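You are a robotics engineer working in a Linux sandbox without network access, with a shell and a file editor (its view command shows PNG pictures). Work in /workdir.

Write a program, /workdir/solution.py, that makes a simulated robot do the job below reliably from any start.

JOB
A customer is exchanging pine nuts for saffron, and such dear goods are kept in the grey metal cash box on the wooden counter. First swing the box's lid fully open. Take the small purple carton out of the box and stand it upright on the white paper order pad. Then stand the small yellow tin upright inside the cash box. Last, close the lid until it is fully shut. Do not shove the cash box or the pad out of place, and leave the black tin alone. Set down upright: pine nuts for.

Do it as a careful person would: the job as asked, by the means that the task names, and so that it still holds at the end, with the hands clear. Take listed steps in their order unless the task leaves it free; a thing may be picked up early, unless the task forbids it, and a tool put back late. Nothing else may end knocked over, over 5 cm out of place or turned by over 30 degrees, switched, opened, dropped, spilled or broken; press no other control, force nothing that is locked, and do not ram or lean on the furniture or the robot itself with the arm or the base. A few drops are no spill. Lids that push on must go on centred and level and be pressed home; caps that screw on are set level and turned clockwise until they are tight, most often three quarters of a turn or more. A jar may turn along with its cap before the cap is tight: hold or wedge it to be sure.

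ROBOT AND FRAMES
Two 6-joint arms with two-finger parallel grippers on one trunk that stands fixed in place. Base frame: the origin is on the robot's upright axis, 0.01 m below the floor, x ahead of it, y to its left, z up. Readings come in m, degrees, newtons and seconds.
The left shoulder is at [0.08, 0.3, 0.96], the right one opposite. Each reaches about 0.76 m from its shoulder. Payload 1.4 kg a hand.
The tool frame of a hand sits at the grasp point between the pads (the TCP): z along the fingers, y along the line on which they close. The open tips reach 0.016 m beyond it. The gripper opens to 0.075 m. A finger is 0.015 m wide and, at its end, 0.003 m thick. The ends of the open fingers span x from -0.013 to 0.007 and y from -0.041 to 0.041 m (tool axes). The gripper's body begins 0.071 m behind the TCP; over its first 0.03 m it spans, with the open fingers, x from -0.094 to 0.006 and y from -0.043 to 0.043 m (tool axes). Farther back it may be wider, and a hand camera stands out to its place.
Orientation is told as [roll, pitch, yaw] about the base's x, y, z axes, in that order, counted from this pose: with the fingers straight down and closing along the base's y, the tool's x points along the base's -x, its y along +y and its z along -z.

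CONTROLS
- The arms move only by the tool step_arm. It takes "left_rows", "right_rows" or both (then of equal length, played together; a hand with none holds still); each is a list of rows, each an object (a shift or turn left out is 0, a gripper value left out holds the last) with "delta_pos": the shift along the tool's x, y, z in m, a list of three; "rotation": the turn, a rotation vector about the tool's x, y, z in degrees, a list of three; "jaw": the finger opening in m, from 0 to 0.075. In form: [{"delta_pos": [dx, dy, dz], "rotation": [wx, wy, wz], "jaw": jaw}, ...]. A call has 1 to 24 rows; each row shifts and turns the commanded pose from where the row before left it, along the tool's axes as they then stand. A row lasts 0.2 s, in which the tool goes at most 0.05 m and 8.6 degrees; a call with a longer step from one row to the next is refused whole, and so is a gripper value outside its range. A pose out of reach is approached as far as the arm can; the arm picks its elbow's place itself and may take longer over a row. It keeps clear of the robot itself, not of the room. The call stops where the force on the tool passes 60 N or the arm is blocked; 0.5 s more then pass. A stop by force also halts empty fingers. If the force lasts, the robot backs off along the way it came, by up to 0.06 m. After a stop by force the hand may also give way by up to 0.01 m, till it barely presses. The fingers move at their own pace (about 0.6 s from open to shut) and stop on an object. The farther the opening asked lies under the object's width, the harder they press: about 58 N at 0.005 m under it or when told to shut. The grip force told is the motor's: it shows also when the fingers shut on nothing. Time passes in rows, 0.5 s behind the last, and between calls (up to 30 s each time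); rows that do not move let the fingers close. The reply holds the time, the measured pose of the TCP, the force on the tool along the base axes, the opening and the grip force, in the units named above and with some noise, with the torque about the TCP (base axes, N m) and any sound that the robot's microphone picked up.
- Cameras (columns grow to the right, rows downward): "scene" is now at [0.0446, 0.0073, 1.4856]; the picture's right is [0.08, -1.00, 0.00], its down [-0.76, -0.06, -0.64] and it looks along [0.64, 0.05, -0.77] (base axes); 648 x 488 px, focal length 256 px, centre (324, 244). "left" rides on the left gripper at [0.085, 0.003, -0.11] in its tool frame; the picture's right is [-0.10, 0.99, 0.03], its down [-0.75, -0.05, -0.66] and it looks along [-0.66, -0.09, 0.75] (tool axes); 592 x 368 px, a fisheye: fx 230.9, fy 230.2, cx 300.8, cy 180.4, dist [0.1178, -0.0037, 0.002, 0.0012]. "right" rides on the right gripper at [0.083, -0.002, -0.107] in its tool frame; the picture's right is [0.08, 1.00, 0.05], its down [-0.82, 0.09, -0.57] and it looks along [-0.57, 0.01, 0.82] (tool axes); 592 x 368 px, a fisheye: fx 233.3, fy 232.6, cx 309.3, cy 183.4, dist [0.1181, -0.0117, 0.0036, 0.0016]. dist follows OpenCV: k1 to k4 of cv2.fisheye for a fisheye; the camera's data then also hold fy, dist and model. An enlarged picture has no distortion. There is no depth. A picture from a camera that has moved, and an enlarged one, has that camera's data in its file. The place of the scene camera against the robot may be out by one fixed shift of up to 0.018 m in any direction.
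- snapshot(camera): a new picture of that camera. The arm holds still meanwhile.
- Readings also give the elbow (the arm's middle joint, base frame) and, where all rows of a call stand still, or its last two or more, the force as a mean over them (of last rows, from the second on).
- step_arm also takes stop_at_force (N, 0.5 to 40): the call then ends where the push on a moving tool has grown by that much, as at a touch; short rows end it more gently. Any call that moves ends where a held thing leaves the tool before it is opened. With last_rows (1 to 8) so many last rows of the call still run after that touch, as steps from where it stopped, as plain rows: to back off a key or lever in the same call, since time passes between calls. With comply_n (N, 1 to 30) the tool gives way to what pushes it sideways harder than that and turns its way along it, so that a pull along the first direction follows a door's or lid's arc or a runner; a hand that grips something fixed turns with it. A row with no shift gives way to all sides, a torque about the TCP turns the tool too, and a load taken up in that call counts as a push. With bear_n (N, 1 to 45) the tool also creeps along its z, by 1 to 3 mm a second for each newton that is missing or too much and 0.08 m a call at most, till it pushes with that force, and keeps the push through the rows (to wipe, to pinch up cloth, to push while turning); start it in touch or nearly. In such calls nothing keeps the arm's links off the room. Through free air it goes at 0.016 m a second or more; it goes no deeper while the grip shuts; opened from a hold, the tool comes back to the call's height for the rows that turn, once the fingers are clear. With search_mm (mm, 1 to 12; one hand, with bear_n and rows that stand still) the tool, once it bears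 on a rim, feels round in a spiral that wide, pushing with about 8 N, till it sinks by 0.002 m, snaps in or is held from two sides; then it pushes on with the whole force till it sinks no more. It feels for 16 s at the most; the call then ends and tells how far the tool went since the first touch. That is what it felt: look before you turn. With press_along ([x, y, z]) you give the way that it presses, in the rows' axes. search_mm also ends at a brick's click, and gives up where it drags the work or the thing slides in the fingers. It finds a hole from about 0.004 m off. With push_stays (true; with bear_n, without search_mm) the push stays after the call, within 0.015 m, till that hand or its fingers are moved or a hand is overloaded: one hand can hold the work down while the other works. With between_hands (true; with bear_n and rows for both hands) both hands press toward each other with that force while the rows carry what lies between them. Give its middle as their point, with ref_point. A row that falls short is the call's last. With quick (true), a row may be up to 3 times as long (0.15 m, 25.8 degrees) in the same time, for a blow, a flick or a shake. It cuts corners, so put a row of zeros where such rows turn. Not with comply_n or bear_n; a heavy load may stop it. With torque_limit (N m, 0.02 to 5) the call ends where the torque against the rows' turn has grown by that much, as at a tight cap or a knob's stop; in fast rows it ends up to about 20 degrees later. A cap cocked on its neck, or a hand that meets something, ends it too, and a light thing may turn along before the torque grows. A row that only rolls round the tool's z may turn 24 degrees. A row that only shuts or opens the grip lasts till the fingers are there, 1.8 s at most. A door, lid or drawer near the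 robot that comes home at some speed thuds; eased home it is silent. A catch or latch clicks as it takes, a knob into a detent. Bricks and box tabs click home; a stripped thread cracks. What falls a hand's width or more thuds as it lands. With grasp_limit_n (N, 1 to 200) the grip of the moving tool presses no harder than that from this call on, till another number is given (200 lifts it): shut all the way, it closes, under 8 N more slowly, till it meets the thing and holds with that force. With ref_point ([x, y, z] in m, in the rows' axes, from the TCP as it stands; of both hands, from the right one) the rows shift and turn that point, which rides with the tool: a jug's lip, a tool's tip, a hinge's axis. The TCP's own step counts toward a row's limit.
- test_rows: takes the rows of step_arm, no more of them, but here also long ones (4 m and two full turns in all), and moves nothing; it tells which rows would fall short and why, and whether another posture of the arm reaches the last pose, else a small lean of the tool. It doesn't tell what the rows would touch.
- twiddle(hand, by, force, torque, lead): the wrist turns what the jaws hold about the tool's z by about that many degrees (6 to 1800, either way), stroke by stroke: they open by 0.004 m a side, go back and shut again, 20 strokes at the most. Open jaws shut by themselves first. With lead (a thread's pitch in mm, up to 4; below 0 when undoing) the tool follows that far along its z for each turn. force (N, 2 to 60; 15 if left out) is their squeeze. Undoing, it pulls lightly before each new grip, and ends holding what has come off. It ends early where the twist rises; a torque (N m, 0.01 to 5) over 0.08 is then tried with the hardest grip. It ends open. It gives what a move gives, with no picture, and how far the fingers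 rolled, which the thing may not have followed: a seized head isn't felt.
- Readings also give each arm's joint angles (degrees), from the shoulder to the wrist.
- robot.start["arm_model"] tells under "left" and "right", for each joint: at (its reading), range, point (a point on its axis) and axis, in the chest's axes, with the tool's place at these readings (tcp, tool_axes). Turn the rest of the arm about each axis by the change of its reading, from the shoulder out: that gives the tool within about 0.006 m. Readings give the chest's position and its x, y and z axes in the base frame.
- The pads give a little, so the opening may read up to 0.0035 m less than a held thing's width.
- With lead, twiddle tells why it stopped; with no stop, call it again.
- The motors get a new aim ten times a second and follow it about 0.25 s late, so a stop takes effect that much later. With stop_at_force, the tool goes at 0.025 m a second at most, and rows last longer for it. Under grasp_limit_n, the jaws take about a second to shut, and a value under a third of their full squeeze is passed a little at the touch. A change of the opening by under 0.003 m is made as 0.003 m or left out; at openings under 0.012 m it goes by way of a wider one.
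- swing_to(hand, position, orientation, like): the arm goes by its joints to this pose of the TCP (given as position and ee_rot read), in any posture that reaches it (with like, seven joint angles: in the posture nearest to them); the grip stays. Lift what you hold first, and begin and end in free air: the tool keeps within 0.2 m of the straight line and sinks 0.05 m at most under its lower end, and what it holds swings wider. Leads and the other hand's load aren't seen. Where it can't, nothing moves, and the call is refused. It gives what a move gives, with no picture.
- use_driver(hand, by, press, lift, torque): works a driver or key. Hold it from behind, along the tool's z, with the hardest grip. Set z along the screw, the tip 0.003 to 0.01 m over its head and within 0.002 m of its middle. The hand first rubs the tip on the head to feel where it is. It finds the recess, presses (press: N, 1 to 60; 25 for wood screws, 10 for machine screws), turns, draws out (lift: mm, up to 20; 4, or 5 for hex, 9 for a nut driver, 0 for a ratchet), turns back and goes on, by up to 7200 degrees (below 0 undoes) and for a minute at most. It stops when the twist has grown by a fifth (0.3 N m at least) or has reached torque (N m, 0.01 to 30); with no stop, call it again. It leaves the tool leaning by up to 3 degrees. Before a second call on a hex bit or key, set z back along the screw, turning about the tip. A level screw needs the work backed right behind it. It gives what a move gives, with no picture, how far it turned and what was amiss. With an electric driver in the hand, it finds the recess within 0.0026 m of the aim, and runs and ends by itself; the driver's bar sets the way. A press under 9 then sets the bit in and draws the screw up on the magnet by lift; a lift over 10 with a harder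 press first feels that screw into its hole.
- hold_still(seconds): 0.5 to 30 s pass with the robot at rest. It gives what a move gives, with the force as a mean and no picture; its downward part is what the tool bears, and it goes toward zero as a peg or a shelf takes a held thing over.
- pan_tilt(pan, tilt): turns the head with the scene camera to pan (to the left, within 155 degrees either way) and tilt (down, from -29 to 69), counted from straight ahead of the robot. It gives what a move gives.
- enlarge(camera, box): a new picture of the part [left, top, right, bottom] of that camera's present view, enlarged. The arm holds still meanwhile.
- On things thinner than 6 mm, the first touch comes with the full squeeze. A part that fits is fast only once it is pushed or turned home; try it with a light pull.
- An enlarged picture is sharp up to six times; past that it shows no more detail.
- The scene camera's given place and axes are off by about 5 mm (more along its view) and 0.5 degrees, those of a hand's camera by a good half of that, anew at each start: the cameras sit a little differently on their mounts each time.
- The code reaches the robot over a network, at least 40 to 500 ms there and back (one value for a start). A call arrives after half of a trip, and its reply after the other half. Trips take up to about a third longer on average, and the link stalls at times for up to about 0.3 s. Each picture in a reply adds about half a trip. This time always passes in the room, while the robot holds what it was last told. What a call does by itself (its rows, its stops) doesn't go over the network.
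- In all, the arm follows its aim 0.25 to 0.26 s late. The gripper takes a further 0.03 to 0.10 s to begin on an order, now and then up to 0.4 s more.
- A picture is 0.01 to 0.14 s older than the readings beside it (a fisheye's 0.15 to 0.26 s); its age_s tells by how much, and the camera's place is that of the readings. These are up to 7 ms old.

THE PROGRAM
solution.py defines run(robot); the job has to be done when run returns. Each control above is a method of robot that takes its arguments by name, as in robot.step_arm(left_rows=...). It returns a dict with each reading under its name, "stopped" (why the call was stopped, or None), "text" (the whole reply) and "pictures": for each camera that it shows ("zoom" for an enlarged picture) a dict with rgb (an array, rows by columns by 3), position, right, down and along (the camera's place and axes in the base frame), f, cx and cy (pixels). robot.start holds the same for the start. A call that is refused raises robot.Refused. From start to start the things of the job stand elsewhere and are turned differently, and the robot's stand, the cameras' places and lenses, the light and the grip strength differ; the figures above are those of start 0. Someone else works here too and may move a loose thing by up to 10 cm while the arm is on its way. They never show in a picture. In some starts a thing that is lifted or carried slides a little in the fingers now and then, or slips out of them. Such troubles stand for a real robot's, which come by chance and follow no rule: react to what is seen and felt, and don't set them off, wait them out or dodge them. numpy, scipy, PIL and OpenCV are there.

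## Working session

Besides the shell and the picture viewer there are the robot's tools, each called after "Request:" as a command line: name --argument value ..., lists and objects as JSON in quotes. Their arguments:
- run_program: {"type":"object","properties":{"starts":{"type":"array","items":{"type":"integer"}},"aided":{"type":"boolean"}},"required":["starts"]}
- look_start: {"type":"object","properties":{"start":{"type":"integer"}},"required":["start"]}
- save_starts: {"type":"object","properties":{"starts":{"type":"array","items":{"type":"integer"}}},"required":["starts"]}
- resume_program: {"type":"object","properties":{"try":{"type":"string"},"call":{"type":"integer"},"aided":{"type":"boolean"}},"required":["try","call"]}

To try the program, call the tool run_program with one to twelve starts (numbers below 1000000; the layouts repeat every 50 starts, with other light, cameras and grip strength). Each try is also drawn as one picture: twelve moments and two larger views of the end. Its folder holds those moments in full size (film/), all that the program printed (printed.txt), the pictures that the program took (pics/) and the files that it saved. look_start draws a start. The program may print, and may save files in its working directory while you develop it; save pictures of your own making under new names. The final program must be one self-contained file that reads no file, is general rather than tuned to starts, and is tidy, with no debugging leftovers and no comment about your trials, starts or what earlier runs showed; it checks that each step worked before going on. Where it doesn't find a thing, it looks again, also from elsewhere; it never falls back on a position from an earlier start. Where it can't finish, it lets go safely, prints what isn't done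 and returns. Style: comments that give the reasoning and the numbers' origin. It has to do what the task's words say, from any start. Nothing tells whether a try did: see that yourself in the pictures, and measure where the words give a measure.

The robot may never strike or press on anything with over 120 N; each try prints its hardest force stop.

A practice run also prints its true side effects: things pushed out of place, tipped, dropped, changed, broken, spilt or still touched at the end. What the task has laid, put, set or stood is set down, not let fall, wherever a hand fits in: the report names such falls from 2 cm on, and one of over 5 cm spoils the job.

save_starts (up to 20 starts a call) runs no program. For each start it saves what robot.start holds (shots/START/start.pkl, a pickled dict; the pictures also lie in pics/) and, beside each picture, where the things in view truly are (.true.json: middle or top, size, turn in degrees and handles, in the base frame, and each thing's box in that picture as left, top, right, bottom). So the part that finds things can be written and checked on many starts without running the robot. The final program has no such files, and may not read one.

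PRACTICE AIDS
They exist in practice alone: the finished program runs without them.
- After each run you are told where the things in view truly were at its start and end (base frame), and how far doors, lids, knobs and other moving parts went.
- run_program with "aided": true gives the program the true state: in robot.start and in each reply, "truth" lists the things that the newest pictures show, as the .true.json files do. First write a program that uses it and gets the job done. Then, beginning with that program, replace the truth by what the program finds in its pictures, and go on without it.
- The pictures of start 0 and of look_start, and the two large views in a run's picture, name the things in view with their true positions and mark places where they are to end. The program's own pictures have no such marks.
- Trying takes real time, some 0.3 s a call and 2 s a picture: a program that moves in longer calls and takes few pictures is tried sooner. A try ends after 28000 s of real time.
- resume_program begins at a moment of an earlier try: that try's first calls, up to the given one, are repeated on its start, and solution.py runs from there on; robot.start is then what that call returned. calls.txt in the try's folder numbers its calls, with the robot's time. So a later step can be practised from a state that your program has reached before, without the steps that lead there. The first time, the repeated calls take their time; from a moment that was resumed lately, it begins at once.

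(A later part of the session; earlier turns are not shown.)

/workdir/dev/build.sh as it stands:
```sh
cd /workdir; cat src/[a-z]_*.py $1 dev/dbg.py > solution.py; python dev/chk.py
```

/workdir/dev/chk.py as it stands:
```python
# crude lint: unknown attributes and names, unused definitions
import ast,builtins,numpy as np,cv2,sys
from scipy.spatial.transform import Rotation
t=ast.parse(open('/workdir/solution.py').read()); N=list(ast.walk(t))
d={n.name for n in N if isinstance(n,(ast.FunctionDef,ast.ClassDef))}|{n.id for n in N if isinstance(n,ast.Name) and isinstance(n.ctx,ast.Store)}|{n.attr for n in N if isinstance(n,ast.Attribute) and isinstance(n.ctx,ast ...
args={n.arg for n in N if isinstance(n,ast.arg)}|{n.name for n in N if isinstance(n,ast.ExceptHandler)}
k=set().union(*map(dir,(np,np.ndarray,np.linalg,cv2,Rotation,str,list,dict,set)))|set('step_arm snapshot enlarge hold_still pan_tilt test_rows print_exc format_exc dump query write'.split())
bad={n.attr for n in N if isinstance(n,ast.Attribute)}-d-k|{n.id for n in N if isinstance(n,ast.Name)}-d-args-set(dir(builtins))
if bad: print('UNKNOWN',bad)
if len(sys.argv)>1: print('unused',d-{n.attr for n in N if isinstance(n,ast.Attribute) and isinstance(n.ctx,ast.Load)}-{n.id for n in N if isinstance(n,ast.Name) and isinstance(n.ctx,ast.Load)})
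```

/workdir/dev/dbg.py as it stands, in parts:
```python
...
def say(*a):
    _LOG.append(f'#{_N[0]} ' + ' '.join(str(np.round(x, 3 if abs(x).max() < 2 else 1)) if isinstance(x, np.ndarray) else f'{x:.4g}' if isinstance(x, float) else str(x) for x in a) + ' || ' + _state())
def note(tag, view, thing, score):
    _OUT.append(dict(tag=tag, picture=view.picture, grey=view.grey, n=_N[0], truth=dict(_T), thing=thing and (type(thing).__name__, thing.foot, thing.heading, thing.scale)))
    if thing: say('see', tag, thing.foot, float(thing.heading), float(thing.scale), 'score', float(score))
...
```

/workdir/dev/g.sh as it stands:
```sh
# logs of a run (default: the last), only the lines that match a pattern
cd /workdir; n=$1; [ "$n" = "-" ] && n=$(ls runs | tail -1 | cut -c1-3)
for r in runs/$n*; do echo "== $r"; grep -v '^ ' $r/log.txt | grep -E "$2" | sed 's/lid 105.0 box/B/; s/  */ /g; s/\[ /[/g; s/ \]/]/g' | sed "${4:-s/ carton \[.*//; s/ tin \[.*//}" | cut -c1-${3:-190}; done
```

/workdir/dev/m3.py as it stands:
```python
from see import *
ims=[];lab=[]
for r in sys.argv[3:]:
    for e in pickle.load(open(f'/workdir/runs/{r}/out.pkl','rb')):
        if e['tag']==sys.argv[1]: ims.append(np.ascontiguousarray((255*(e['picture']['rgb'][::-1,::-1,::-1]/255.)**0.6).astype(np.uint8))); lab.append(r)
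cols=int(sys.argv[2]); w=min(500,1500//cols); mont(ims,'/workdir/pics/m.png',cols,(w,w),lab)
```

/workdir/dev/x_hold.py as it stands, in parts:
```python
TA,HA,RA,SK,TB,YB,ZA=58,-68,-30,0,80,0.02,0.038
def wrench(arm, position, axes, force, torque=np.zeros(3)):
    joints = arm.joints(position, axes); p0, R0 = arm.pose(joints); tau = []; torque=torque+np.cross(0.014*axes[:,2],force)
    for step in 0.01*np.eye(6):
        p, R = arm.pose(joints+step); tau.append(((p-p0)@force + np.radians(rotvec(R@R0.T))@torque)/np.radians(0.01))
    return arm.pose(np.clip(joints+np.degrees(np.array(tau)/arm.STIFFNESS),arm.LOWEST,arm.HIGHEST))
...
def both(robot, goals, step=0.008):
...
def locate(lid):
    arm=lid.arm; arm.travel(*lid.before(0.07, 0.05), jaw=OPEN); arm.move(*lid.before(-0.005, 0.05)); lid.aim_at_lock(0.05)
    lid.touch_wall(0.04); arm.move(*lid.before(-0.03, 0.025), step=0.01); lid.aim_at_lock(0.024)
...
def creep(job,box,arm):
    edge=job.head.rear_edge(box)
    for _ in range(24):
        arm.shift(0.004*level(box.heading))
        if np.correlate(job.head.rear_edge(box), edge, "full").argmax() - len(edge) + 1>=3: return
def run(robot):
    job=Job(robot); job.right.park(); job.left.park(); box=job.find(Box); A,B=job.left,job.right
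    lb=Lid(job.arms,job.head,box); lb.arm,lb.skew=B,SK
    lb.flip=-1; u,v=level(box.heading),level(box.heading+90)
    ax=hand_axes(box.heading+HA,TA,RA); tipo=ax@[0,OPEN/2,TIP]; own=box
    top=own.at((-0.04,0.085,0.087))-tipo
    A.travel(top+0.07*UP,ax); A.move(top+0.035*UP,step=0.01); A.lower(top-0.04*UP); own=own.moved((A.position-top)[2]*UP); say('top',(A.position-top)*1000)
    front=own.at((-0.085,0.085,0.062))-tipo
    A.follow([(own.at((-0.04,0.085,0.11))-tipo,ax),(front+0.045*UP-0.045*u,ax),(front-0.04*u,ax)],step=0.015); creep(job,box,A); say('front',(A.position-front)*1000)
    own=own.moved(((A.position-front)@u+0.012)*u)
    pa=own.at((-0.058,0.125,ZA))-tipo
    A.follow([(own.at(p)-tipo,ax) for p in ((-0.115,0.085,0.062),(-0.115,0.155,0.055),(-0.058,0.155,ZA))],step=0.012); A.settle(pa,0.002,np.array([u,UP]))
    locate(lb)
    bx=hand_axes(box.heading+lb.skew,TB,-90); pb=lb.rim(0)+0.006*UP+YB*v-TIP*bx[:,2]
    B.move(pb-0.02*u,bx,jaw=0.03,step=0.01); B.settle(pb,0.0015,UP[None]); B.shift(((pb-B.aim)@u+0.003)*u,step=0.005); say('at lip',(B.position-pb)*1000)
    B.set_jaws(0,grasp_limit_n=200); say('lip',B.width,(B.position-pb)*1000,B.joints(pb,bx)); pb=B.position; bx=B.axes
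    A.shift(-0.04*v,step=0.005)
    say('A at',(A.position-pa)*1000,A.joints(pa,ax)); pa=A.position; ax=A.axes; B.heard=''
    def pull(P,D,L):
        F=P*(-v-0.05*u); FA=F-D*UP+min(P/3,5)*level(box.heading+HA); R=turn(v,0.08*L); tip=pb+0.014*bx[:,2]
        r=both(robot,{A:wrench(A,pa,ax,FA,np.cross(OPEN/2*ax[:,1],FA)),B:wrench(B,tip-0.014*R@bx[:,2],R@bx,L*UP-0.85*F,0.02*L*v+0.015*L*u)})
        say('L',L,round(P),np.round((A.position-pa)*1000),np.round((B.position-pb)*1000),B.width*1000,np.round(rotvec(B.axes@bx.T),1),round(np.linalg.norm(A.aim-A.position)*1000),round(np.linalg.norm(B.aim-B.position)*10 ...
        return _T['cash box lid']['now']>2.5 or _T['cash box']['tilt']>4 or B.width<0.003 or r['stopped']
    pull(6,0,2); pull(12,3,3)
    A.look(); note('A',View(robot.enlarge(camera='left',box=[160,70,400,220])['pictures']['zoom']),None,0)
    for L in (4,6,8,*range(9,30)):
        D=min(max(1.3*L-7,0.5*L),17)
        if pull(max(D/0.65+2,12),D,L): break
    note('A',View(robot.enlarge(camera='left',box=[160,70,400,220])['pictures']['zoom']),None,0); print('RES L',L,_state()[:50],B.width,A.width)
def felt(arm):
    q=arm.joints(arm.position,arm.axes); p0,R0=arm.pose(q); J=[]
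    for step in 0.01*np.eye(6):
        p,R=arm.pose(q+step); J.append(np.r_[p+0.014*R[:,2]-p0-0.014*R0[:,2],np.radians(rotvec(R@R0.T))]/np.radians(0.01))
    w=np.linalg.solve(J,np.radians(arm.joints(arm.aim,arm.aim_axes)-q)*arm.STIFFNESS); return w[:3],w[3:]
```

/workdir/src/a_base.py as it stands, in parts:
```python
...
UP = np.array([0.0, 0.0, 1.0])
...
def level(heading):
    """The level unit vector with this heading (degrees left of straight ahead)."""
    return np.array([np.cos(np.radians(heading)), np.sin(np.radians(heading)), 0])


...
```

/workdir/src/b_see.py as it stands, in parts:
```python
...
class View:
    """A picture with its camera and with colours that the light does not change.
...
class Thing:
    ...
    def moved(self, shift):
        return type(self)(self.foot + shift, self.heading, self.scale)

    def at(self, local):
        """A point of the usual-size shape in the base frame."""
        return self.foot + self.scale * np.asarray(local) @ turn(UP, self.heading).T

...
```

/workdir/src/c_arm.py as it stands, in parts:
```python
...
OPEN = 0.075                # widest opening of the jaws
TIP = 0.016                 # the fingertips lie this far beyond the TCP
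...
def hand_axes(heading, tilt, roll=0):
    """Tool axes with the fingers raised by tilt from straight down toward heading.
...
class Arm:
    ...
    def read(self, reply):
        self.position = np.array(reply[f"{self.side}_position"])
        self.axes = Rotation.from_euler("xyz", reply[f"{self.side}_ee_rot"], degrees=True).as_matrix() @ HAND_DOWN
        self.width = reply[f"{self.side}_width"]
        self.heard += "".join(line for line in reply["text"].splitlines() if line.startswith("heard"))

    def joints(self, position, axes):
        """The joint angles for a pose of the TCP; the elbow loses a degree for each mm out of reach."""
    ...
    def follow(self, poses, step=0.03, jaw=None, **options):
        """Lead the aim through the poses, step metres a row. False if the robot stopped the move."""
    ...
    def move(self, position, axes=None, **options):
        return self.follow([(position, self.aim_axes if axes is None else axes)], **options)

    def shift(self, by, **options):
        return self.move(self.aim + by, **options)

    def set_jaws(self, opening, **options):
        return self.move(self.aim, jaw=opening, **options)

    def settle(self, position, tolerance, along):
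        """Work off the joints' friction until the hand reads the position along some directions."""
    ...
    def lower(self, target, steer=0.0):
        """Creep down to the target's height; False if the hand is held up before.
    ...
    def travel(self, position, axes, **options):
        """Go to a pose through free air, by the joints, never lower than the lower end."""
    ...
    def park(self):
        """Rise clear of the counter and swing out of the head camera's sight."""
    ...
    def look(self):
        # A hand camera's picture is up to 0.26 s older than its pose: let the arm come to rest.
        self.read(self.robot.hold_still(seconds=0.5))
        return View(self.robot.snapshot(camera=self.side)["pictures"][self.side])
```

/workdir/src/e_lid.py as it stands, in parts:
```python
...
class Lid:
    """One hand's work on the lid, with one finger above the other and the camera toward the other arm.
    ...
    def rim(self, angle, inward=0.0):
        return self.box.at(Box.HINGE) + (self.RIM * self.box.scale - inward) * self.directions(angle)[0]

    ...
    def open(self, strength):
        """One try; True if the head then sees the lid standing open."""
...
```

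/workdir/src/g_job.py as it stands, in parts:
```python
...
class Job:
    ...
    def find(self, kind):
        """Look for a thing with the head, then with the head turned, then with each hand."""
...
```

```bash
cd /workdir && sh dev/g.sh 064 '^#[0-9]+ (L |A at|lip|top|front|!!|TEST)' 165; cd dev; python m3.py A 4 064_start57 064_start64 064_start65 064_start59
```

```text
== runs/064_start57
#24 top [7.2 -1.2 -7.4] || lid -0.0 box 0,0 y0 t0
#70 front [30.2 2.4 3.8] || lid -0.0 box 1,-1 y-1 t0
#118 lip 0.0084 [-1.604 -0.046 0.496] [57.1 37.2 102. -33.1 -51.2 -77.3] || lid 0.0 box 4,0 y-1 t1
#119 A at [3.8 -0.3 -6.7] [-7.3 22.7 98.8 16.7 -44.7 8.1] || lid 0.0 box 4,0 y-1 t1
#121 L 2 6 [-1. -1. 1.] [-2. 5. 2.] 8.3 [0.8 -0.3 0.7] 37 30 || lid 0.0 box 4,0 y-1 t1
#123 L 3 12 [-2. -4. 1.] [-3. 7. 3.] 8.3 [1. -0.5 1.] 65 60 || lid 0.1 box 4,0 y-1 t1
#128 L 4 12 [-1. -4. 1.] [-2. 7. 4.] 8.3 [1.2 -0.6 1.] 67 64 || lid 0.0 box 4,0 y-1 t1
#130 L 6 12 [-1. -4. -1.] [-2. 6. 5.] 8.3 [1.4 -0.6 0.9] 66 72 || lid 0.1 box 4,0 y-1 t1
#132 L 8 12 [-1. -4. -1.] [-2. 6. 6.] 8.3 [1.5 -0.8 0.8] 64 82 || lid 0.1 box 4,-1 y-1 t1
#134 L 9 12 [-1. -5. -1.] [-2. 6. 7.] 8.3 [1.5 -0.8 0.8] 63 87 || lid 0.1 box 4,-1 y-1 t1
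#136 L 10 12 [-1. -5. -1.] [-2. 5. 7.] 8.3 [1.5 -0.8 0.7] 63 93 || lid 0.1 box 4,-1 y-1 t1
#138 L 11 13 [-2. -5. -1.] [-2. 6. 8.] 8.3 [1.5 -0.9 0.7] 70 102 || lid 0.1 box 4,-1 y-1 t1
#140 !! stopped in row 2 (left hand): the arm was blocked (hand on the other arm); the commanded pose is now the measured one [] || lid 0.0 box 3,-2 y-1 t0
#140 L 12 15 [2. -2. -3.] [-3. 1. -0.] 8.4 [0.9 0.6 -0.3] 85 126 || lid 0.0 box 3,-2 y-1 t0
== runs/064_start59
#17 top [4.8 -0.9 10.4] || lid -0.0 box 0,0 y0 t0
#53 front [7.7 -1.9 4.9] || lid -0.0 box 2,-1 y0 t0
#97 lip 0.0092 [-2.2 -1.4 1.9] [57.4 40.9 91.1 -16.6 -66.1 -66.6] || lid 0.0 box 3,-1 y0 t0
#98 A at [1.6 -7.6 -7.3] [-5. 36.7 69.1 50.1 -54.5 31.3] || lid 0.0 box 3,-1 y0 t0
#100 L 2 6 [-4. -10. 2.] [-1. 4. 1.] 9.2 [0.2 -0.1 0.8] 31 23 || lid 0.0 box 3,-1 y0 t0
#102 L 3 12 [-11. -13. -8.] [-2. 6. 1.] 9.2 [0.3 -0.2 1.] 62 47 || lid 0.0 box 3,-1 y0 t0
#107 L 4 12 [-8. -13. -7.] [-2. 6. 2.] 9.2 [0.4 -0.2 1.] 66 49 || lid 0.0 box 3,-1 y0 t0
#109 L 6 12 [-10. -13. -10.] [-2. 5. 3.] 9.2 [0.5 -0.3 1.] 63 55 || lid 0.0 box 3,-1 y0 t0
#111 L 8 12 [-12. -14. -12.] [-1. 5. 6.] 9.2 [0.5 -0.3 0.8] 61 61 || lid 0.0 box 3,-2 y0 t1
#113 L 9 12 [-15. -14. -15.] [-0. 5. 11.] 9.1 [0.5 -0.4 0.5] 58 62 || lid 0.0 box 3,-2 y-1 t2
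#115 L 10 12 [-18. -14. -20.] [1. 4. 14.] 9 [0.5 -0.6 0.5] 56 63 || lid 0.0 box 3,-2 y-1 t4
#117 L 11 13 [-22. -17. -26.] [1. 4. 17.] 8.7 [0.5 -0.9 0.5] 59 69 || lid 0.1 box 3,-2 y-1 t5
== runs/064_start64
#19 top [9.1 -2.5 8.] || lid -0.0 box 0,0 y0 t0
#49 front [-1.102 0.923 1.758] || lid -0.0 box 1,-1 y0 t0
#94 lip 0.009 [-0.248 -0.03 -0.479] [52.8 28.8 122. -45.9 -47.6 -78.9] || lid -0.0 box 4,0 y-1 t0
#95 A at [0.2 -1.4 -3.] [-15.6 15.5 104.8 12.8 -39.2 0.6] || lid -0.0 box 4,0 y-1 t0
#97 L 2 6 [-0. -2. 1.] [-2. 4. 1.] 9 [0.6 -0.1 0.7] 35 31 || lid 0.0 box 4,0 y-1 t0
#99 L 3 12 [-1. -4. 1.] [-2. 5. 2.] 9 [1. -0.2 1.1] 59 62 || lid 0.0 box 4,0 y-1 t0
#104 L 4 12 [-1. -4. 1.] [-2. 5. 2.] 9 [1.1 -0.2 1.] 62 65 || lid 0.0 box 4,0 y-1 t0
#106 L 6 12 [-1. -4. 1.] [-2. 5. 3.] 9 [1.2 -0.3 0.9] 59 74 || lid 0.0 box 4,0 y-1 t0
#108 L 8 12 [-5. -5. -8.] [-2. 5. 5.] 9 [1.6 -0.6 0.8] 57 82 || lid 0.0 box 4,0 y-1 t1
#110 L 9 12 [-5. -5. -8.] [-1. 5. 6.] 9 [1.7 -0.7 0.8] 55 87 || lid 0.0 box 4,0 y-1 t1
#112 L 10 12 [-10. -6. -15.] [-1. 5. 8.] 9 [1.8 -1. 0.8] 52 90 || lid 0.0 box 4,0 y-1 t2
#114 L 11 13 [-13. -7. -18.] [-0. 6. 11.] 8.7 [1.9 -1.3 0.8] 55 98 || lid 0.0 box 4,0 y-1 t2
#116 L 12 15 [-14. -8. -19.] [-1. 6. 11.] 8.7 [2. -1.2 0.9] 63 111 || lid 0.1 box 4,0 y-1 t2
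#118 L 13 17 [-15. -9. -21.] [-0. 7. 12.] 8.7 [2.1 -1.3 0.9] 69 124 || lid 0.0 box 4,0 y-1 t3
#120 L 14 19 [-15. -9. -21.] [-1. 7. 12.] 8.7 [2.2 -1.3 0.9] 77 137 || lid 0.0 box 4,0 y-1 t3
#122 !! stopped in row 2 (left hand): the arm was blocked (hand on the other arm); the commanded pose is now the measured one [] || lid 0.0 box 2,-1 y-1 t0
#122 L 15 21 [-13. -3. -25.] [-3. 2. 2.] 9 [0.8 0.4 -0.3] 91 162 || lid 0.0 box 2,-1 y-1 t0
== runs/064_start65
#19 top [6.7 -1.5 7.] || lid -0.0 box 0,0 y0 t0
#63 front [16.2 -1.3 3.7] || lid -0.0 box 3,-1 y0 t0
#119 lip 0.0084 [-0.5 -0.4 3.1] [70.2 53.1 72.6 -7.1 -68.8 -63.] || lid 0.0 box 4,0 y-1 t0
#120 A at [6.2 -1.3 -4.7] [10.4 12.1 105.1 46.3 -56.5 40.5] || lid 0.0 box 4,0 y-1 t0
#122 L 2 6 [-1. -2. -1.] [-3. 3. -0.] 8.4 [1. -0. 0.6] 32 24 || lid 0.0 box 4,0 y-1 t0
#124 L 3 12 [-2. -4. -1.] [-3. 4. 0.] 8.4 [1.5 -0.1 0.8] 58 47 || lid 0.0 box 4,0 y-1 t0
#129 L 4 12 [-2. -4. -1.] [-3. 4. 1.] 8.4 [1.6 -0.1 0.8] 59 50 || lid 0.0 box 4,0 y-1 t0
#131 L 6 12 [-5. -4. -7.] [-2. 4. 4.] 8.1 [1.9 -0.4 0.5] 58 55 || lid 0.0 box 5,0 y-1 t1
#133 L 8 12 [-5. -4. -7.] [-2. 4. 5.] 8.1 [2. -0.3 0.4] 57 63 || lid 0.1 box 5,0 y-1 t1
#135 L 9 12 [-8. -5. -11.] [-1. 4. 8.] 8.1 [2.1 -0.5 0.1] 55 65 || lid 0.0 box 5,0 y-1 t2
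#137 L 10 12 [-11. -7. -14.] [-1. 4. 13.] 7.7 [2.4 -0.8 -0.4] 52 66 || lid 0.1 box 4,-2 y-2 t4
#139 L 11 13 [-12. -7. -14.] [-1. 4. 14.] 7.7 [2.4 -0.9 -0.5] 56 73 || lid 0.1 box 4,-2 y-2 t4
#141 L 12 15 [-11. -8. -15.] [-0. 4. 17.] 7.7 [2.6 -0.9 -0.4] 64 82 || lid 0.1 box 4,-2 y-2 t5
```

View /workdir/pics/m.png

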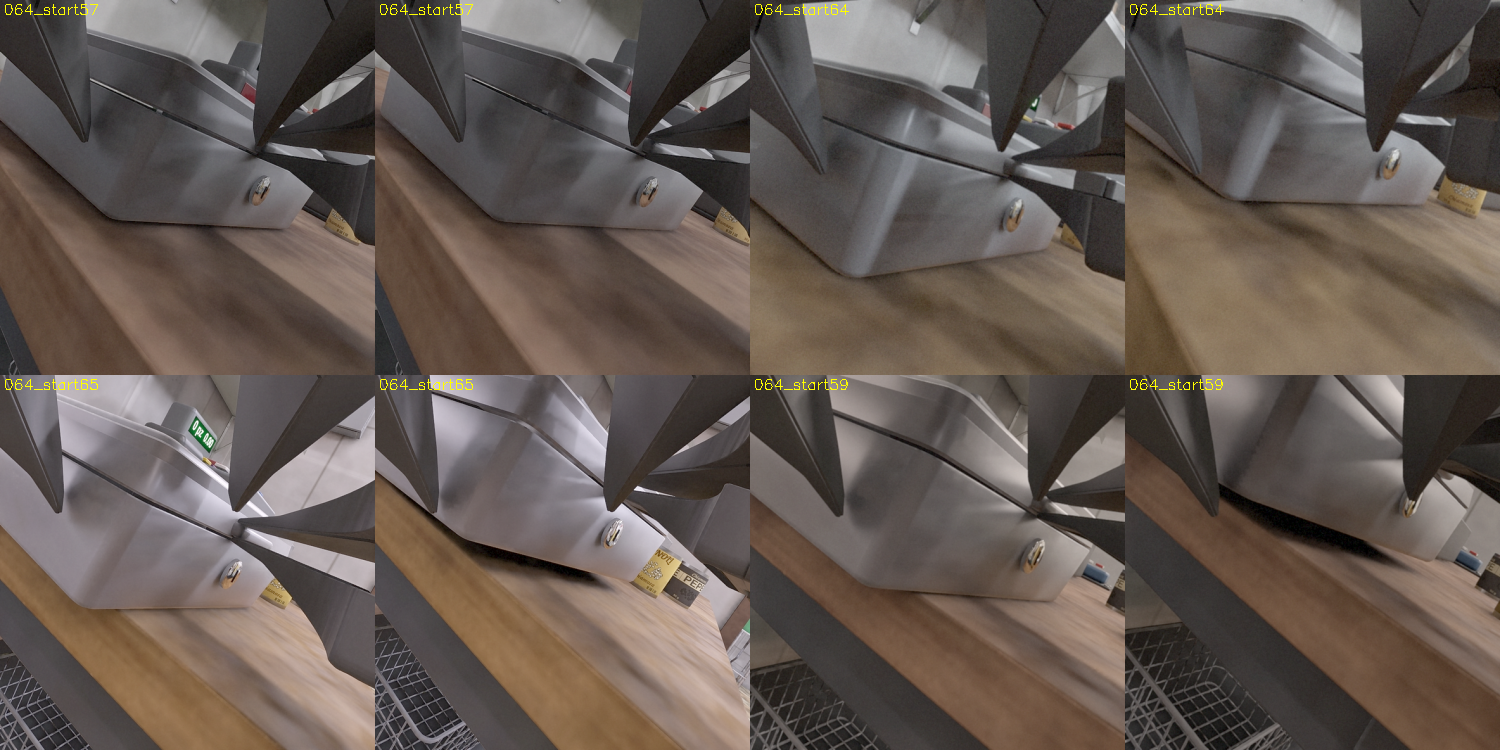

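```bash
cd /workdir && python - <<'E'
s=open('dev/x_hold.py').read()
a=s.index('def run(robot):'); b=s.index('def felt(arm):')
new='''def run(robot):
    job=Job(robot); job.right.park(); job.left.park(); box=job.find(Box); A,B=job.left,job.right
    lb=Lid(job.arms,job.head,box); lb.arm,lb.skew=B,25
    lb.flip=-1; u,v=level(box.heading),level(box.heading+90)
    ax=hand_axes(box.heading-55,62,-45); tipo=ax@[0,OPEN/2,TIP]; own=box
    top=own.at((-0.04,0.085,0.087))-tipo
    A.travel(top+0.07*UP,ax); A.move(top+0.035*UP,step=0.01); A.lower(top-0.04*UP); own=own.moved((A.position-top)[2]*UP); say('top',(A.position-top)*1000)
    front=own.at((-0.085,0.085,0.062))-tipo
    A.follow([(own.at((-0.04,0.085,0.11))-tipo,ax),(front+0.045*UP-0.045*u,ax),(front-0.025*u,ax)],step=0.015); creep(job,box,A); say('front',(A.position-front)*1000)
    own=own.moved(((A.position-front)@u+0.012)*u)
    A.follow([(own.at(p)-tipo,ax) for p in ((-0.115,0.085,0.062),(-0.115,0.165,0.055),(-0.058,0.165,0.045))],step=0.012)
    locate(lb)
    bx=hand_axes(box.heading+lb.skew,TB,-90); pb=lb.rim(0)+0.006*UP-0.012*v-TIP*bx[:,2]
    B.move(pb-0.02*u,bx,jaw=0.03,step=0.01); B.settle(pb,0.0015,UP[None]); B.shift(((pb-B.aim)@u+0.003)*u,step=0.005); say('at lip',(B.position-pb)*1000)
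    B.set_jaws(0,grasp_limit_n=200); say('lip',B.width,(B.position-pb)*1000,B.joints(pb,bx)); pb=B.position; bx=B.axes
    for h,t,r,d in ((-68,58,-30,-0.058),(-70,62,-75,-0.05),(-70,62,-88,-0.05),(-45,62,-25,-0.067),(-45,62,-70,-0.05),(-35,62,-65,-0.04),(-38,62,-12,-0.067)):
        ax=hand_axes(box.heading+h,t,r); tipo=ax@[0,OPEN/2,TIP]; pa=own.at((d,0.125,0.042))-tipo
        A.move(pa+0.03*v,ax,step=0.01); A.settle(pa,0.002,np.array([u,UP])); A.shift(-0.04*v,step=0.005)
        say('A at',h,t,r,-v@ax,(A.position-pa)*1000,A.joints(pa,ax)); pa=A.position; ax=A.axes
        def pull(P,D):
            F=-P*v; FA=F-D*UP
            r=both(robot,{A:wrench(A,pa,ax,FA,np.cross(OPEN/2*ax[:,1],FA)),B:wrench(B,pb,bx,-0.75*F)})
            say('D',D,P,np.round((A.position-pa)*1000),r['left_ft_force'])
            return r['stopped'] or (A.position-pa)[2]<-0.012
        for D in (0,2,4,6,8,10,12,14,17):
            if pull(10,D): break
        A.look(); note('A',View(robot.enlarge(camera='left',box=[160,70,400,220])['pictures']['zoom']),None,0)
        pull(0,0); A.shift(0.035*v,step=0.01)
'''
open('dev/x_fric.py','w').write(s[:a]+new+s[b:])
E
sh dev/build.sh dev/x_fric.py
```

```text
(no output)
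```

Request:
run_program --starts '[64]' --aided true

```text
start 64: the program ran to its end; ended at 200 s after 223 calls; force stops 0; side effects: cash box lid is still touched; picture: runs/065_start64/film.png
truly, at the start (base frame, m): cash box lid middle [0.555, -0.036, 0.979], turned to -0.0 degrees (shut 0.0, open 105.0); saffron carton middle [0.536, -0.038, 0.931], turned 95.0 degrees; order pad middle [0.632, -0.275, 0.902], turned 98.0 degrees; pine nut tin middle [0.487, -0.267, 0.928], turned -156.0 degrees; pepper tin middle [0.393, -0.384, 0.928], turned 119.0 degrees; cash box middle [0.558, -0.036, 0.926], turned -85.0 degrees; cash register void key middle [0.616, -0.449, 1.066], slid to -0.0 (shut 0.0, open 0.004); cash register drawer release key middle [0.613, -0.501, 1.066], slid to -0.0 (shut 0.0, open 0.004)
truly, at the end (base frame, m): cash box lid middle [0.557, -0.035, 0.979], turned to -0.0 degrees (shut 0.0, open 105.0); saffron carton middle [0.538, -0.036, 0.931], turned 94.0 degrees; order pad middle [0.632, -0.275, 0.902], turned 98.0 degrees; pine nut tin middle [0.487, -0.267, 0.928], turned -156.0 degrees; cash box middle [0.56, -0.035, 0.926], turned -86.0 degrees; pepper tin middle [0.393, -0.384, 0.928], turned 119.0 degrees; cash register void key middle [0.616, -0.449, 1.066], slid to -0.0 (shut 0.0, open 0.004)
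truly, parts that move: cash box lid turns from 0 (shut) to 105 (open) degrees: -0 at the start, -0 to -0 on the way, -0 at the end; cash register void key slides from 0 (shut) to 4 (open) mm: -0 at the start, -0 to -0 on the way, -0 at the end; cash register drawer release key slides from 0 (shut) to 4 (open) mm: -0 at the start, -0 to -0 on the way, -0 at the end; cash register bag key slides from 0 (shut) to 4 (open) mm: -0 at the start, -0 to -0 on the way, -0 at the end; cash register total key slides from 0 (shut) to 4 (open) mm: -0 at the start, -0 to -0 on the way, -0 at the end; cash register juice key slides from 0 (shut) to 4 (open) mm: -0 at the start, -0 to -0 on the way, -0 at the end; cash register chestnuts key slides from 0 (shut) to 4 (open) mm: -0 at the start, -0 to -0 on the way, -0 at the end; cash register drawer slides from 0 (shut) to 240 (open) mm: 0 at the start, 0 to 0 on the way, 0 at the end
```

```bash
cd /workdir && sh dev/g.sh - '^#[0-9]+ (D |A at|lip|top|front|!!|TEST)' 165; cd dev; python m3.py A 4 065_start64
```

```text
== runs/065_start64
#21 top [3.6 0. 7.6] || lid -0.0 box 0,0 y0 t0
#41 front [-0.927 0.11 1.065] || lid -0.0 box 1,-1 y0 t0
#82 lip 0.0093 [0.6 -0.5 -2.4] [39.5 16.6 143.7 -60.2 -10. -88.2] || lid -0.0 box 2,0 y-1 t0
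#84 A at -68 58 -30 [-0.238 -0.57 0.786] [1.9 -1.4 -3.9] [-15.6 15.3 104.2 13.6 -39.2 0.6] || lid -0.0 box 2,0 y-1 t0
#86 D 0 10 [-1. -2. 1.] [-4.2, 8.8, -1.9] || lid -0.0 box 2,0 y-1 t0
#88 D 2 10 [-1. -2. 0.] [-3.8, 8.9, -0.8] || lid -0.0 box 2,0 y-1 t0
#90 D 4 10 [-9. -4. -11.] [-1.3, 6.6, 0.6] || lid -0.0 box 2,0 y-1 t0
#92 D 6 10 [-16. -5. -18.] [3.7, 5.7, 1.5] || lid -0.0 box 2,0 y-1 t0
#97 D 0 0 [-4. 2. -13.] [0.7, -1.6, -1.6] || lid -0.0 box 2,0 y-1 t0
#100 A at -70 62 -75 [0.216 -0.515 0.83] [2.2 0.2 -4.4] [-9.6 24.2 96. 13.5 -47.2 -40.] || lid 0.0 box 2,0 y-1 t0
#102 D 0 10 [-1. -2. 0.] [0.5, 8.6, 0.1] || lid -0.0 box 2,0 y-1 t0
#104 D 2 10 [-4. -3. -6.] [-2.9, 8.2, 0.0] || lid -0.0 box 2,0 y-1 t0
#106 D 4 10 [-9. -4. -16.] [-5.3, 6.3, -0.4] || lid -0.0 box 2,0 y-1 t0
#111 D 0 0 [-1. 1. -11.] [3.9, -0.8, -1.2] || lid 0.0 box 2,0 y-1 t0
#116 A at -70 62 -88 [0.326 -0.453 0.83] [3.1 1.3 -4.1] [-8.4 26. 94.9 13.7 -48. -51.8] || lid 0.0 box 2,0 y-1 t0
#118 D 0 10 [-1. -2. -1.] [1.4, 8.5, -0.2] || lid -0.0 box 2,0 y-1 t0
#120 D 2 10 [-5. -3. -7.] [-3.3, 7.7, 0.3] || lid -0.0 box 2,0 y-1 t0
#122 D 4 10 [-8. -5. -16.] [-1.8, 7.2, 1.7] || lid 0.0 box 2,0 y-1 t0
#127 D 0 0 [-2. 1. -12.] [0.9, -0.5, -1.6] || lid 0.0 box 2,0 y-1 t0
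#136 A at -45 62 -25 [-0.002 -0.781 0.624] [-2.5 -3.4 -7.2] [-23.2 5.9 121.4 -8.2 -15.4 -16.6] || lid 0.0 box 2,0 y-1 t0
#138 D 0 10 [-1. -3. 2.] [-0.9, 9.6, 1.5] || lid 0.0 box 2,0 y-1 t0
#140 D 2 10 [-1. -3. 1.] [-3.1, 10.7, 2.3] || lid 0.0 box 2,0 y-1 t0
#142 D 4 10 [-1. -3. 0.] [0.1, 9.3, 5.0] || lid 0.0 box 2,0 y-1 t0
#144 D 6 10 [-2. -3. -0.] [-1.2, 9.3, 6.6] || lid 0.0 box 2,0 y-1 t0
#146 D 8 10 [-3. -3. -2.] [0.4, 9.1, 7.8] || lid 0.0 box 2,0 y-1 t0
#148 D 10 10 [-13. -5. -16.] [0.6, 6.6, 7.5] || lid -0.0 box 2,0 y-1 t0
#153 D 0 0 [-20. -6. -22.] [-1.9, -2.1, -2.6] || lid 0.0 box 1,3 y-1 t0
#157 A at -45 62 -70 [0.551 -0.554 0.624] [7.3 5.1 -2.9] [-15.4 12.5 114.5 -6.5 -22.2 -57.5] || lid 0.0 box 1,3 y-1 t0
#159 D 0 10 [-1. -2. 1.] [1.4, 8.3, 0.1] || lid 0.0 box 1,3 y-1 t0
#161 D 2 10 [-1. -2. 1.] [-0.4, 8.5, 2.6] || lid 0.0 box 1,3 y-1 t0
#163 D 4 10 [-1. -2. -0.] [-2.5, 8.0, 2.7] || lid 0.0 box 1,3 y-1 t0
#165 D 6 10 [-2. -2. -1.] [0.9, 8.0, 6.8] || lid 0.0 box 1,3 y-1 t0
#167 D 8 10 [-2. -2. -2.] [-1.8, 8.9, 6.9] || lid 0.0 box 1,3 y-1 t0
#169 D 10 10 [-11. -4. -16.] [0.7, 8.7, 7.3] || lid -0.0 box 1,2 y-1 t0
#174 D 0 0 [-7. 1. -14.] [-2.5, 0.5, -1.2] || lid 0.0 box 1,2 y-1 t0
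#178 A at -35 62 -65 [0.629 -0.59 0.506] [-0. 4.2 3.1] [-18.8 11.7 115.5 -8.7 -10.5 -59.3] || lid 0.0 box 2,2 y-1 t0
#180 D 0 10 [-1. -3. 1.] [-1.8, 9.5, 0.7] || lid 0.0 box 2,2 y-1 t0
#182 D 2 10 [-1. -3. 0.] [-1.0, 9.5, 4.0] || lid 0.0 box 2,2 y-1 t0
#184 D 4 10 [-1. -2. -0.] [0.5, 8.6, 5.0] || lid 0.0 box 2,2 y-1 t0
#186 D 6 10 [-1. -3. -1.] [-0.9, 8.4, 6.6] || lid 0.0 box 2,2 y-1 t0
#188 D 8 10 [-2. -3. -3.] [-2.6, 8.1, 6.5] || lid 0.0 box 2,2 y-1 t0
#190 D 10 10 [-11. -5. -18.] [-0.6, 7.5, 6.8] || lid 0.0 box 2,1 y-1 t0
#195 D 0 0 [-3. 1. -13.] [-1.5, 0.3, -0.1] || lid 0.0 box 2,1 y-1 t0
#205 A at -38 62 -12 [-0.119 -0.831 0.544] [2.6 0.6 2.] [-28. 5.1 123.6 -10.7 -5.1 -9.3] || lid 0.0 box 2,1 y-1 t0
#207 D 0 10 [-1. -3. 1.] [-0.3, 9.3, 1.0] || lid 0.0 box 2,1 y-1 t0
#209 D 2 10 [-1. -3. 1.] [1.5, 8.7, 3.1] || lid 0.0 box 2,1 y-1 t0
#211 D 4 10 [-2. -3. 0.] [1.1, 7.8, 4.6] || lid 0.0 box 2,1 y-1 t0
#213 D 6 10 [-2. -3. -0.] [-2.0, 7.7, 3.4] || lid 0.0 box 2,1 y-1 t0
#215 D 8 10 [-3. -3. -2.] [0.1, 7.8, 6.6] || lid 0.0 box 2,1 y-1 t0
#217 D 10 10 [-13. -5. -18.] [-0.3, 7.0, 6.7] || lid 0.0 box 2,1 y-1 t0
#222 D 0 0 [-5. 1. -13.] [-0.3, -0.2, -1.5] || lid 0.0 box 2,1 y-1 t0
```

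```bash
cd /workdir && python - <<'E'
s=open('dev/x_hold.py').read()
s=s.replace('TA,HA,RA,SK,TB,YB,ZA=58,-68,-30,0,80,0.02,0.038','TA,HA,RA,SK,TB,YB,ZA=60,-45,-65,25,80,0.02,0.042')
s=s.replace("pa=own.at((-0.058,0.125,ZA))","pa=own.at((-0.058,0.125,ZA))").replace("(front-0.04*u,ax)","(front-0.025*u,ax)").replace("@u+0.012)*u)","@u+0.004)*u)")
s=s.replace("front=own.at((-0.085,0.085,0.062))","front=own.at((-0.085,0.085,0.05))").replace("(-0.115,0.085,0.062),(-0.115,0.155,0.055)","(-0.11,0.085,0.05),(-0.11,0.155,0.05)")
s=s.replace("F=P*(-v-0.05*u); FA=F-D*UP+min(P/3,5)*level(box.heading+HA)","F=P*(-v-0.15*u); FA=F-D*UP")
s=s.replace("pull(6,0,2); pull(12,3,3)","pull(5,0,2); pull(9,3,3)").replace("max(D/0.65+2,12)","max(D/0.75+1,9)")
open('dev/x_hold.py','w').write(s)
E
sh dev/build.sh dev/x_hold.py
```

```text
(no output)
```

Request:
run_program --starts '[57,64,65,59]' --aided true

```text
start 57: the program ran to its end; ended at 111 s after 138 calls; force stops 0; side effects: cash box is still touched; cash box lid is still touched; picture: runs/066_start57/film.png
truly, at the start (base frame, m): cash box lid middle [0.581, 0.03, 0.965], turned to -0.0 degrees (shut 0.0, open 105.0); saffron carton middle [0.565, 0.028, 0.926], turned 95.0 degrees; order pad middle [0.631, -0.208, 0.896], turned 97.0 degrees; pine nut tin middle [0.529, -0.283, 0.921], turned -80.0 degrees; pepper tin middle [0.439, -0.346, 0.921], turned 68.0 degrees; cash box middle [0.584, 0.03, 0.917], turned -85.0 degrees; cash register void key middle [0.671, -0.401, 1.061], slid to -0.0 (shut 0.0, open 0.004); cash register drawer release key middle [0.672, -0.453, 1.061], slid to -0.0 (shut 0.0, open 0.004)
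truly, at the end (base frame, m): cash box lid middle [0.594, 0.032, 0.979], turned to 5.0 degrees (shut 0.0, open 105.0); saffron carton middle [0.575, 0.028, 0.933], turned 95.0 degrees; order pad middle [0.631, -0.208, 0.896], turned 97.0 degrees; pine nut tin middle [0.529, -0.283, 0.921], turned -80.0 degrees; cash box top [0.594, 0.028, 0.903], turned -85.0 degrees; cash box middle [0.594, 0.029, 0.924], turned -85.0 degrees
truly, parts that move: cash box lid turns from 0 (shut) to 105 (open) degrees: -0 at the start, -0 to 5 on the way, 5 at the end; cash register void key slides from 0 (shut) to 4 (open) mm: -0 at the start, -0 to -0 on the way, -0 at the end; cash register drawer release key slides from 0 (shut) to 4 (open) mm: -0 at the start, -0 to -0 on the way, -0 at the end; cash register bag key slides from 0 (shut) to 4 (open) mm: -0 at the start, -0 to -0 on the way, -0 at the end; cash register total key slides from 0 (shut) to 4 (open) mm: -0 at the start, -0 to -0 on the way, -0 at the end; cash register juice key slides from 0 (shut) to 4 (open) mm: -0 at the start, -0 to -0 on the way, -0 at the end; cash register granita key slides from 0 (shut) to 4 (open) mm: -0 at the start, -0 to -0 on the way, -0 at the end; cash register wine key slides from 0 (shut) to 4 (open) mm: -0 at the start, -0 to -0 on the way, -0 at the end
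RES L 15 lid 5.0 box 10,-1 y0 t3 0.0074 0.0751

start 64: the program ran to its end; ended at 96 s after 117 calls; force stops 0; side effects: cash box is still touched; cash box lid is still touched; picture: runs/066_start64/film.png
truly, at the start (base frame, m): cash box lid middle [0.555, -0.036, 0.979], turned to -0.0 degrees (shut 0.0, open 105.0); saffron carton middle [0.536, -0.038, 0.931], turned 95.0 degrees; order pad middle [0.632, -0.275, 0.902], turned 98.0 degrees; pine nut tin middle [0.487, -0.267, 0.928], turned -156.0 degrees; pepper tin middle [0.393, -0.384, 0.928], turned 119.0 degrees; cash box middle [0.558, -0.036, 0.926], turned -85.0 degrees; cash register void key middle [0.616, -0.449, 1.066], slid to -0.0 (shut 0.0, open 0.004); cash register drawer release key middle [0.613, -0.501, 1.066], slid to -0.0 (shut 0.0, open 0.004)
truly, at the end (base frame, m): cash box lid middle [0.561, -0.035, 0.979], turned to -0.0 degrees (shut 0.0, open 105.0); saffron carton middle [0.542, -0.036, 0.931], turned 93.0 degrees; order pad middle [0.632, -0.275, 0.902], turned 98.0 degrees; pine nut tin middle [0.487, -0.267, 0.928], turned -156.0 degrees; cash box middle [0.563, -0.035, 0.926], turned -87.0 degrees
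truly, parts that move: cash box lid turns from 0 (shut) to 105 (open) degrees: -0 at the start, -0 to 0.1 on the way, -0 at the end; cash register void key slides from 0 (shut) to 4 (open) mm: -0 at the start, -0 to -0 on the way, -0 at the end; cash register drawer release key slides from 0 (shut) to 4 (open) mm: -0 at the start, -0 to -0 on the way, -0 at the end; cash register bag key slides from 0 (shut) to 4 (open) mm: -0 at the start, -0 to -0 on the way, -0 at the end; cash register total key slides from 0 (shut) to 4 (open) mm: -0 at the start, -0 to -0 on the way, -0 at the end; cash register juice key slides from 0 (shut) to 4 (open) mm: -0 at the start, -0 to -0 on the way, -0 at the end; cash register chestnuts key slides from 0 (shut) to 4 (open) mm: -0 at the start, -0 to -0 on the way, -0 at the end; cash register drawer slides from 0 (shut) to 240 (open) mm: 0 at the start, 0 to 0 on the way, 0 at the end
RES L 16 lid -0.0 box 5,1 y-2 t0 0.0087 0.075

start 65: the program ran to its end; ended at 125 s after 131 calls; force stops 0; side effects: cash box is still touched; cash box lid is still touched; picture: runs/066_start65/film.png
truly, at the start (base frame, m): cash box lid middle [0.49, 0.125, 0.976], turned to -0.0 degrees (shut 0.0, open 105.0); saffron carton middle [0.472, 0.125, 0.934], turned 89.0 degrees; order pad middle [0.599, -0.167, 0.904], turned -144.0 degrees; pine nut tin middle [0.432, -0.126, 0.931], turned -48.0 degrees; pepper tin middle [0.408, -0.267, 0.931], turned 105.0 degrees; cash box middle [0.492, 0.125, 0.927], turned -91.0 degrees; cash register drawer middle [0.648, -0.487, 0.934], slid to 0.0 (shut 0.0, open 0.24); cash register void key middle [0.627, -0.338, 1.069], slid to -0.0 (shut 0.0, open 0.004); cash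 register drawer release key middle [0.631, -0.39, 1.069], slid to -0.0 (shut 0.0, open 0.004); cash register total key middle [0.64, -0.494, 1.069], slid to -0.0 (shut 0.0, open 0.004); cash register bag key middle [0.676, -0.334, 1.069], slid to -0.0 (shut 0.0, open 0.004); cash register juice key middle [0.681, -0.386, 1.069], slid to -0.0 (shut 0.0, open 0.004); cash register chestnuts key middle [0.685, -0.437, 1.069], slid to -0.0 (shut 0.0, open 0.004)
truly, at the end (base frame, m): cash box lid middle [0.497, 0.126, 0.988], turned to 5.5 degrees (shut 0.0, open 105.0); saffron carton middle [0.476, 0.125, 0.937], turned 89.0 degrees; order pad middle [0.599, -0.167, 0.904], turned -144.0 degrees; pine nut tin middle [0.432, -0.126, 0.931], turned -48.0 degrees; cash box middle [0.496, 0.125, 0.93], turned -91.0 degrees; pepper tin middle [0.408, -0.267, 0.931], turned 105.0 degrees
truly, parts that move: cash box lid turns from 0 (shut) to 105 (open) degrees: -0 at the start, -0 to 5.5 on the way, 5.5 at the end; cash register drawer slides from 0 (shut) to 240 (open) mm: 0 at the start, 0 to 0 on the way, 0 at the end; cash register void key slides from 0 (shut) to 4 (open) mm: -0 at the start, -0 to -0 on the way, -0 at the end; cash register drawer release key slides from 0 (shut) to 4 (open) mm: -0 at the start, -0 to -0 on the way, -0 at the end; cash register total key slides from 0 (shut) to 4 (open) mm: -0 at the start, -0 to -0 on the way, -0 at the end; cash register bag key slides from 0 (shut) to 4 (open) mm: -0 at the start, -0 to -0 on the way, -0 at the end; cash register juice key slides from 0 (shut) to 4 (open) mm: -0 at the start, -0 to -0 on the way, -0 at the end; cash register chestnuts key slides from 0 (shut) to 4 (open) mm: -0 at the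 start, -0 to -0 on the way, -0 at the end
RES L 17 lid 5.5 box 4,0 y0 t1 0.0077 0.075

start 59: the program ran to its end; ended at 94 s after 103 calls; force stops 0; side effects: cash box lid is still touched; picture: runs/066_start59/film.png
truly, at the start (base frame, m): cash box lid middle [0.569, -0.012, 0.987], turned to -0.0 degrees (shut 0.0, open 105.0); saffron carton middle [0.55, -0.008, 0.94], turned 78.0 degrees; order pad middle [0.604, -0.312, 0.91], turned -43.0 degrees; pine nut tin middle [0.379, -0.145, 0.936], turned -16.0 degrees; pepper tin middle [0.388, -0.39, 0.936], turned 93.0 degrees; cash box middle [0.571, -0.012, 0.934], turned -102.0 degrees; cash register void key middle [0.611, -0.491, 1.074], slid to -0.0 (shut 0.0, open 0.004)
truly, at the end (base frame, m): cash box lid middle [0.575, -0.003, 0.994], turned to 0.0 degrees (shut 0.0, open 105.0); saffron carton middle [0.553, 0.005, 0.949], turned 71.0 degrees; order pad middle [0.604, -0.312, 0.91], turned -43.0 degrees; pine nut tin middle [0.379, -0.145, 0.936], turned -16.0 degrees; cash box middle [0.573, -0.002, 0.941], turned -109.0 degrees; pepper tin middle [0.388, -0.39, 0.936], turned 93.0 degrees
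truly, parts that move: cash box lid turns from 0 (shut) to 105 (open) degrees: -0 at the start, -0 to -0 on the way, 0 at the end; cash register void key slides from 0 (shut) to 4 (open) mm: -0 at the start, -0 to -0 on the way, -0 at the end; cash register drawer release key slides from 0 (shut) to 4 (open) mm: -0 at the start, -0 to -0 on the way, -0 at the end; cash register total key slides from 0 (shut) to 4 (open) mm: -0 at the start, -0 to -0 on the way, -0 at the end; cash register bag key slides from 0 (shut) to 4 (open) mm: -0 at the start, -0 to -0 on the way, -0 at the end; cash register juice key slides from 0 (shut) to 4 (open) mm: -0 at the start, -0 to -0 on the way, -0 at the end; cash register chestnuts key slides from 0 (shut) to 4 (open) mm: -0 at the start, -0 to -0 on the way, -0 at the end; cash register drawer slides from 0 (shut) to 240 (open) mm: 0 at the start, 0 to 0 on the way, 0 at the end
RES L 8 lid 0.0 box 2,10 y-7 t5 0.0083 0.075
```

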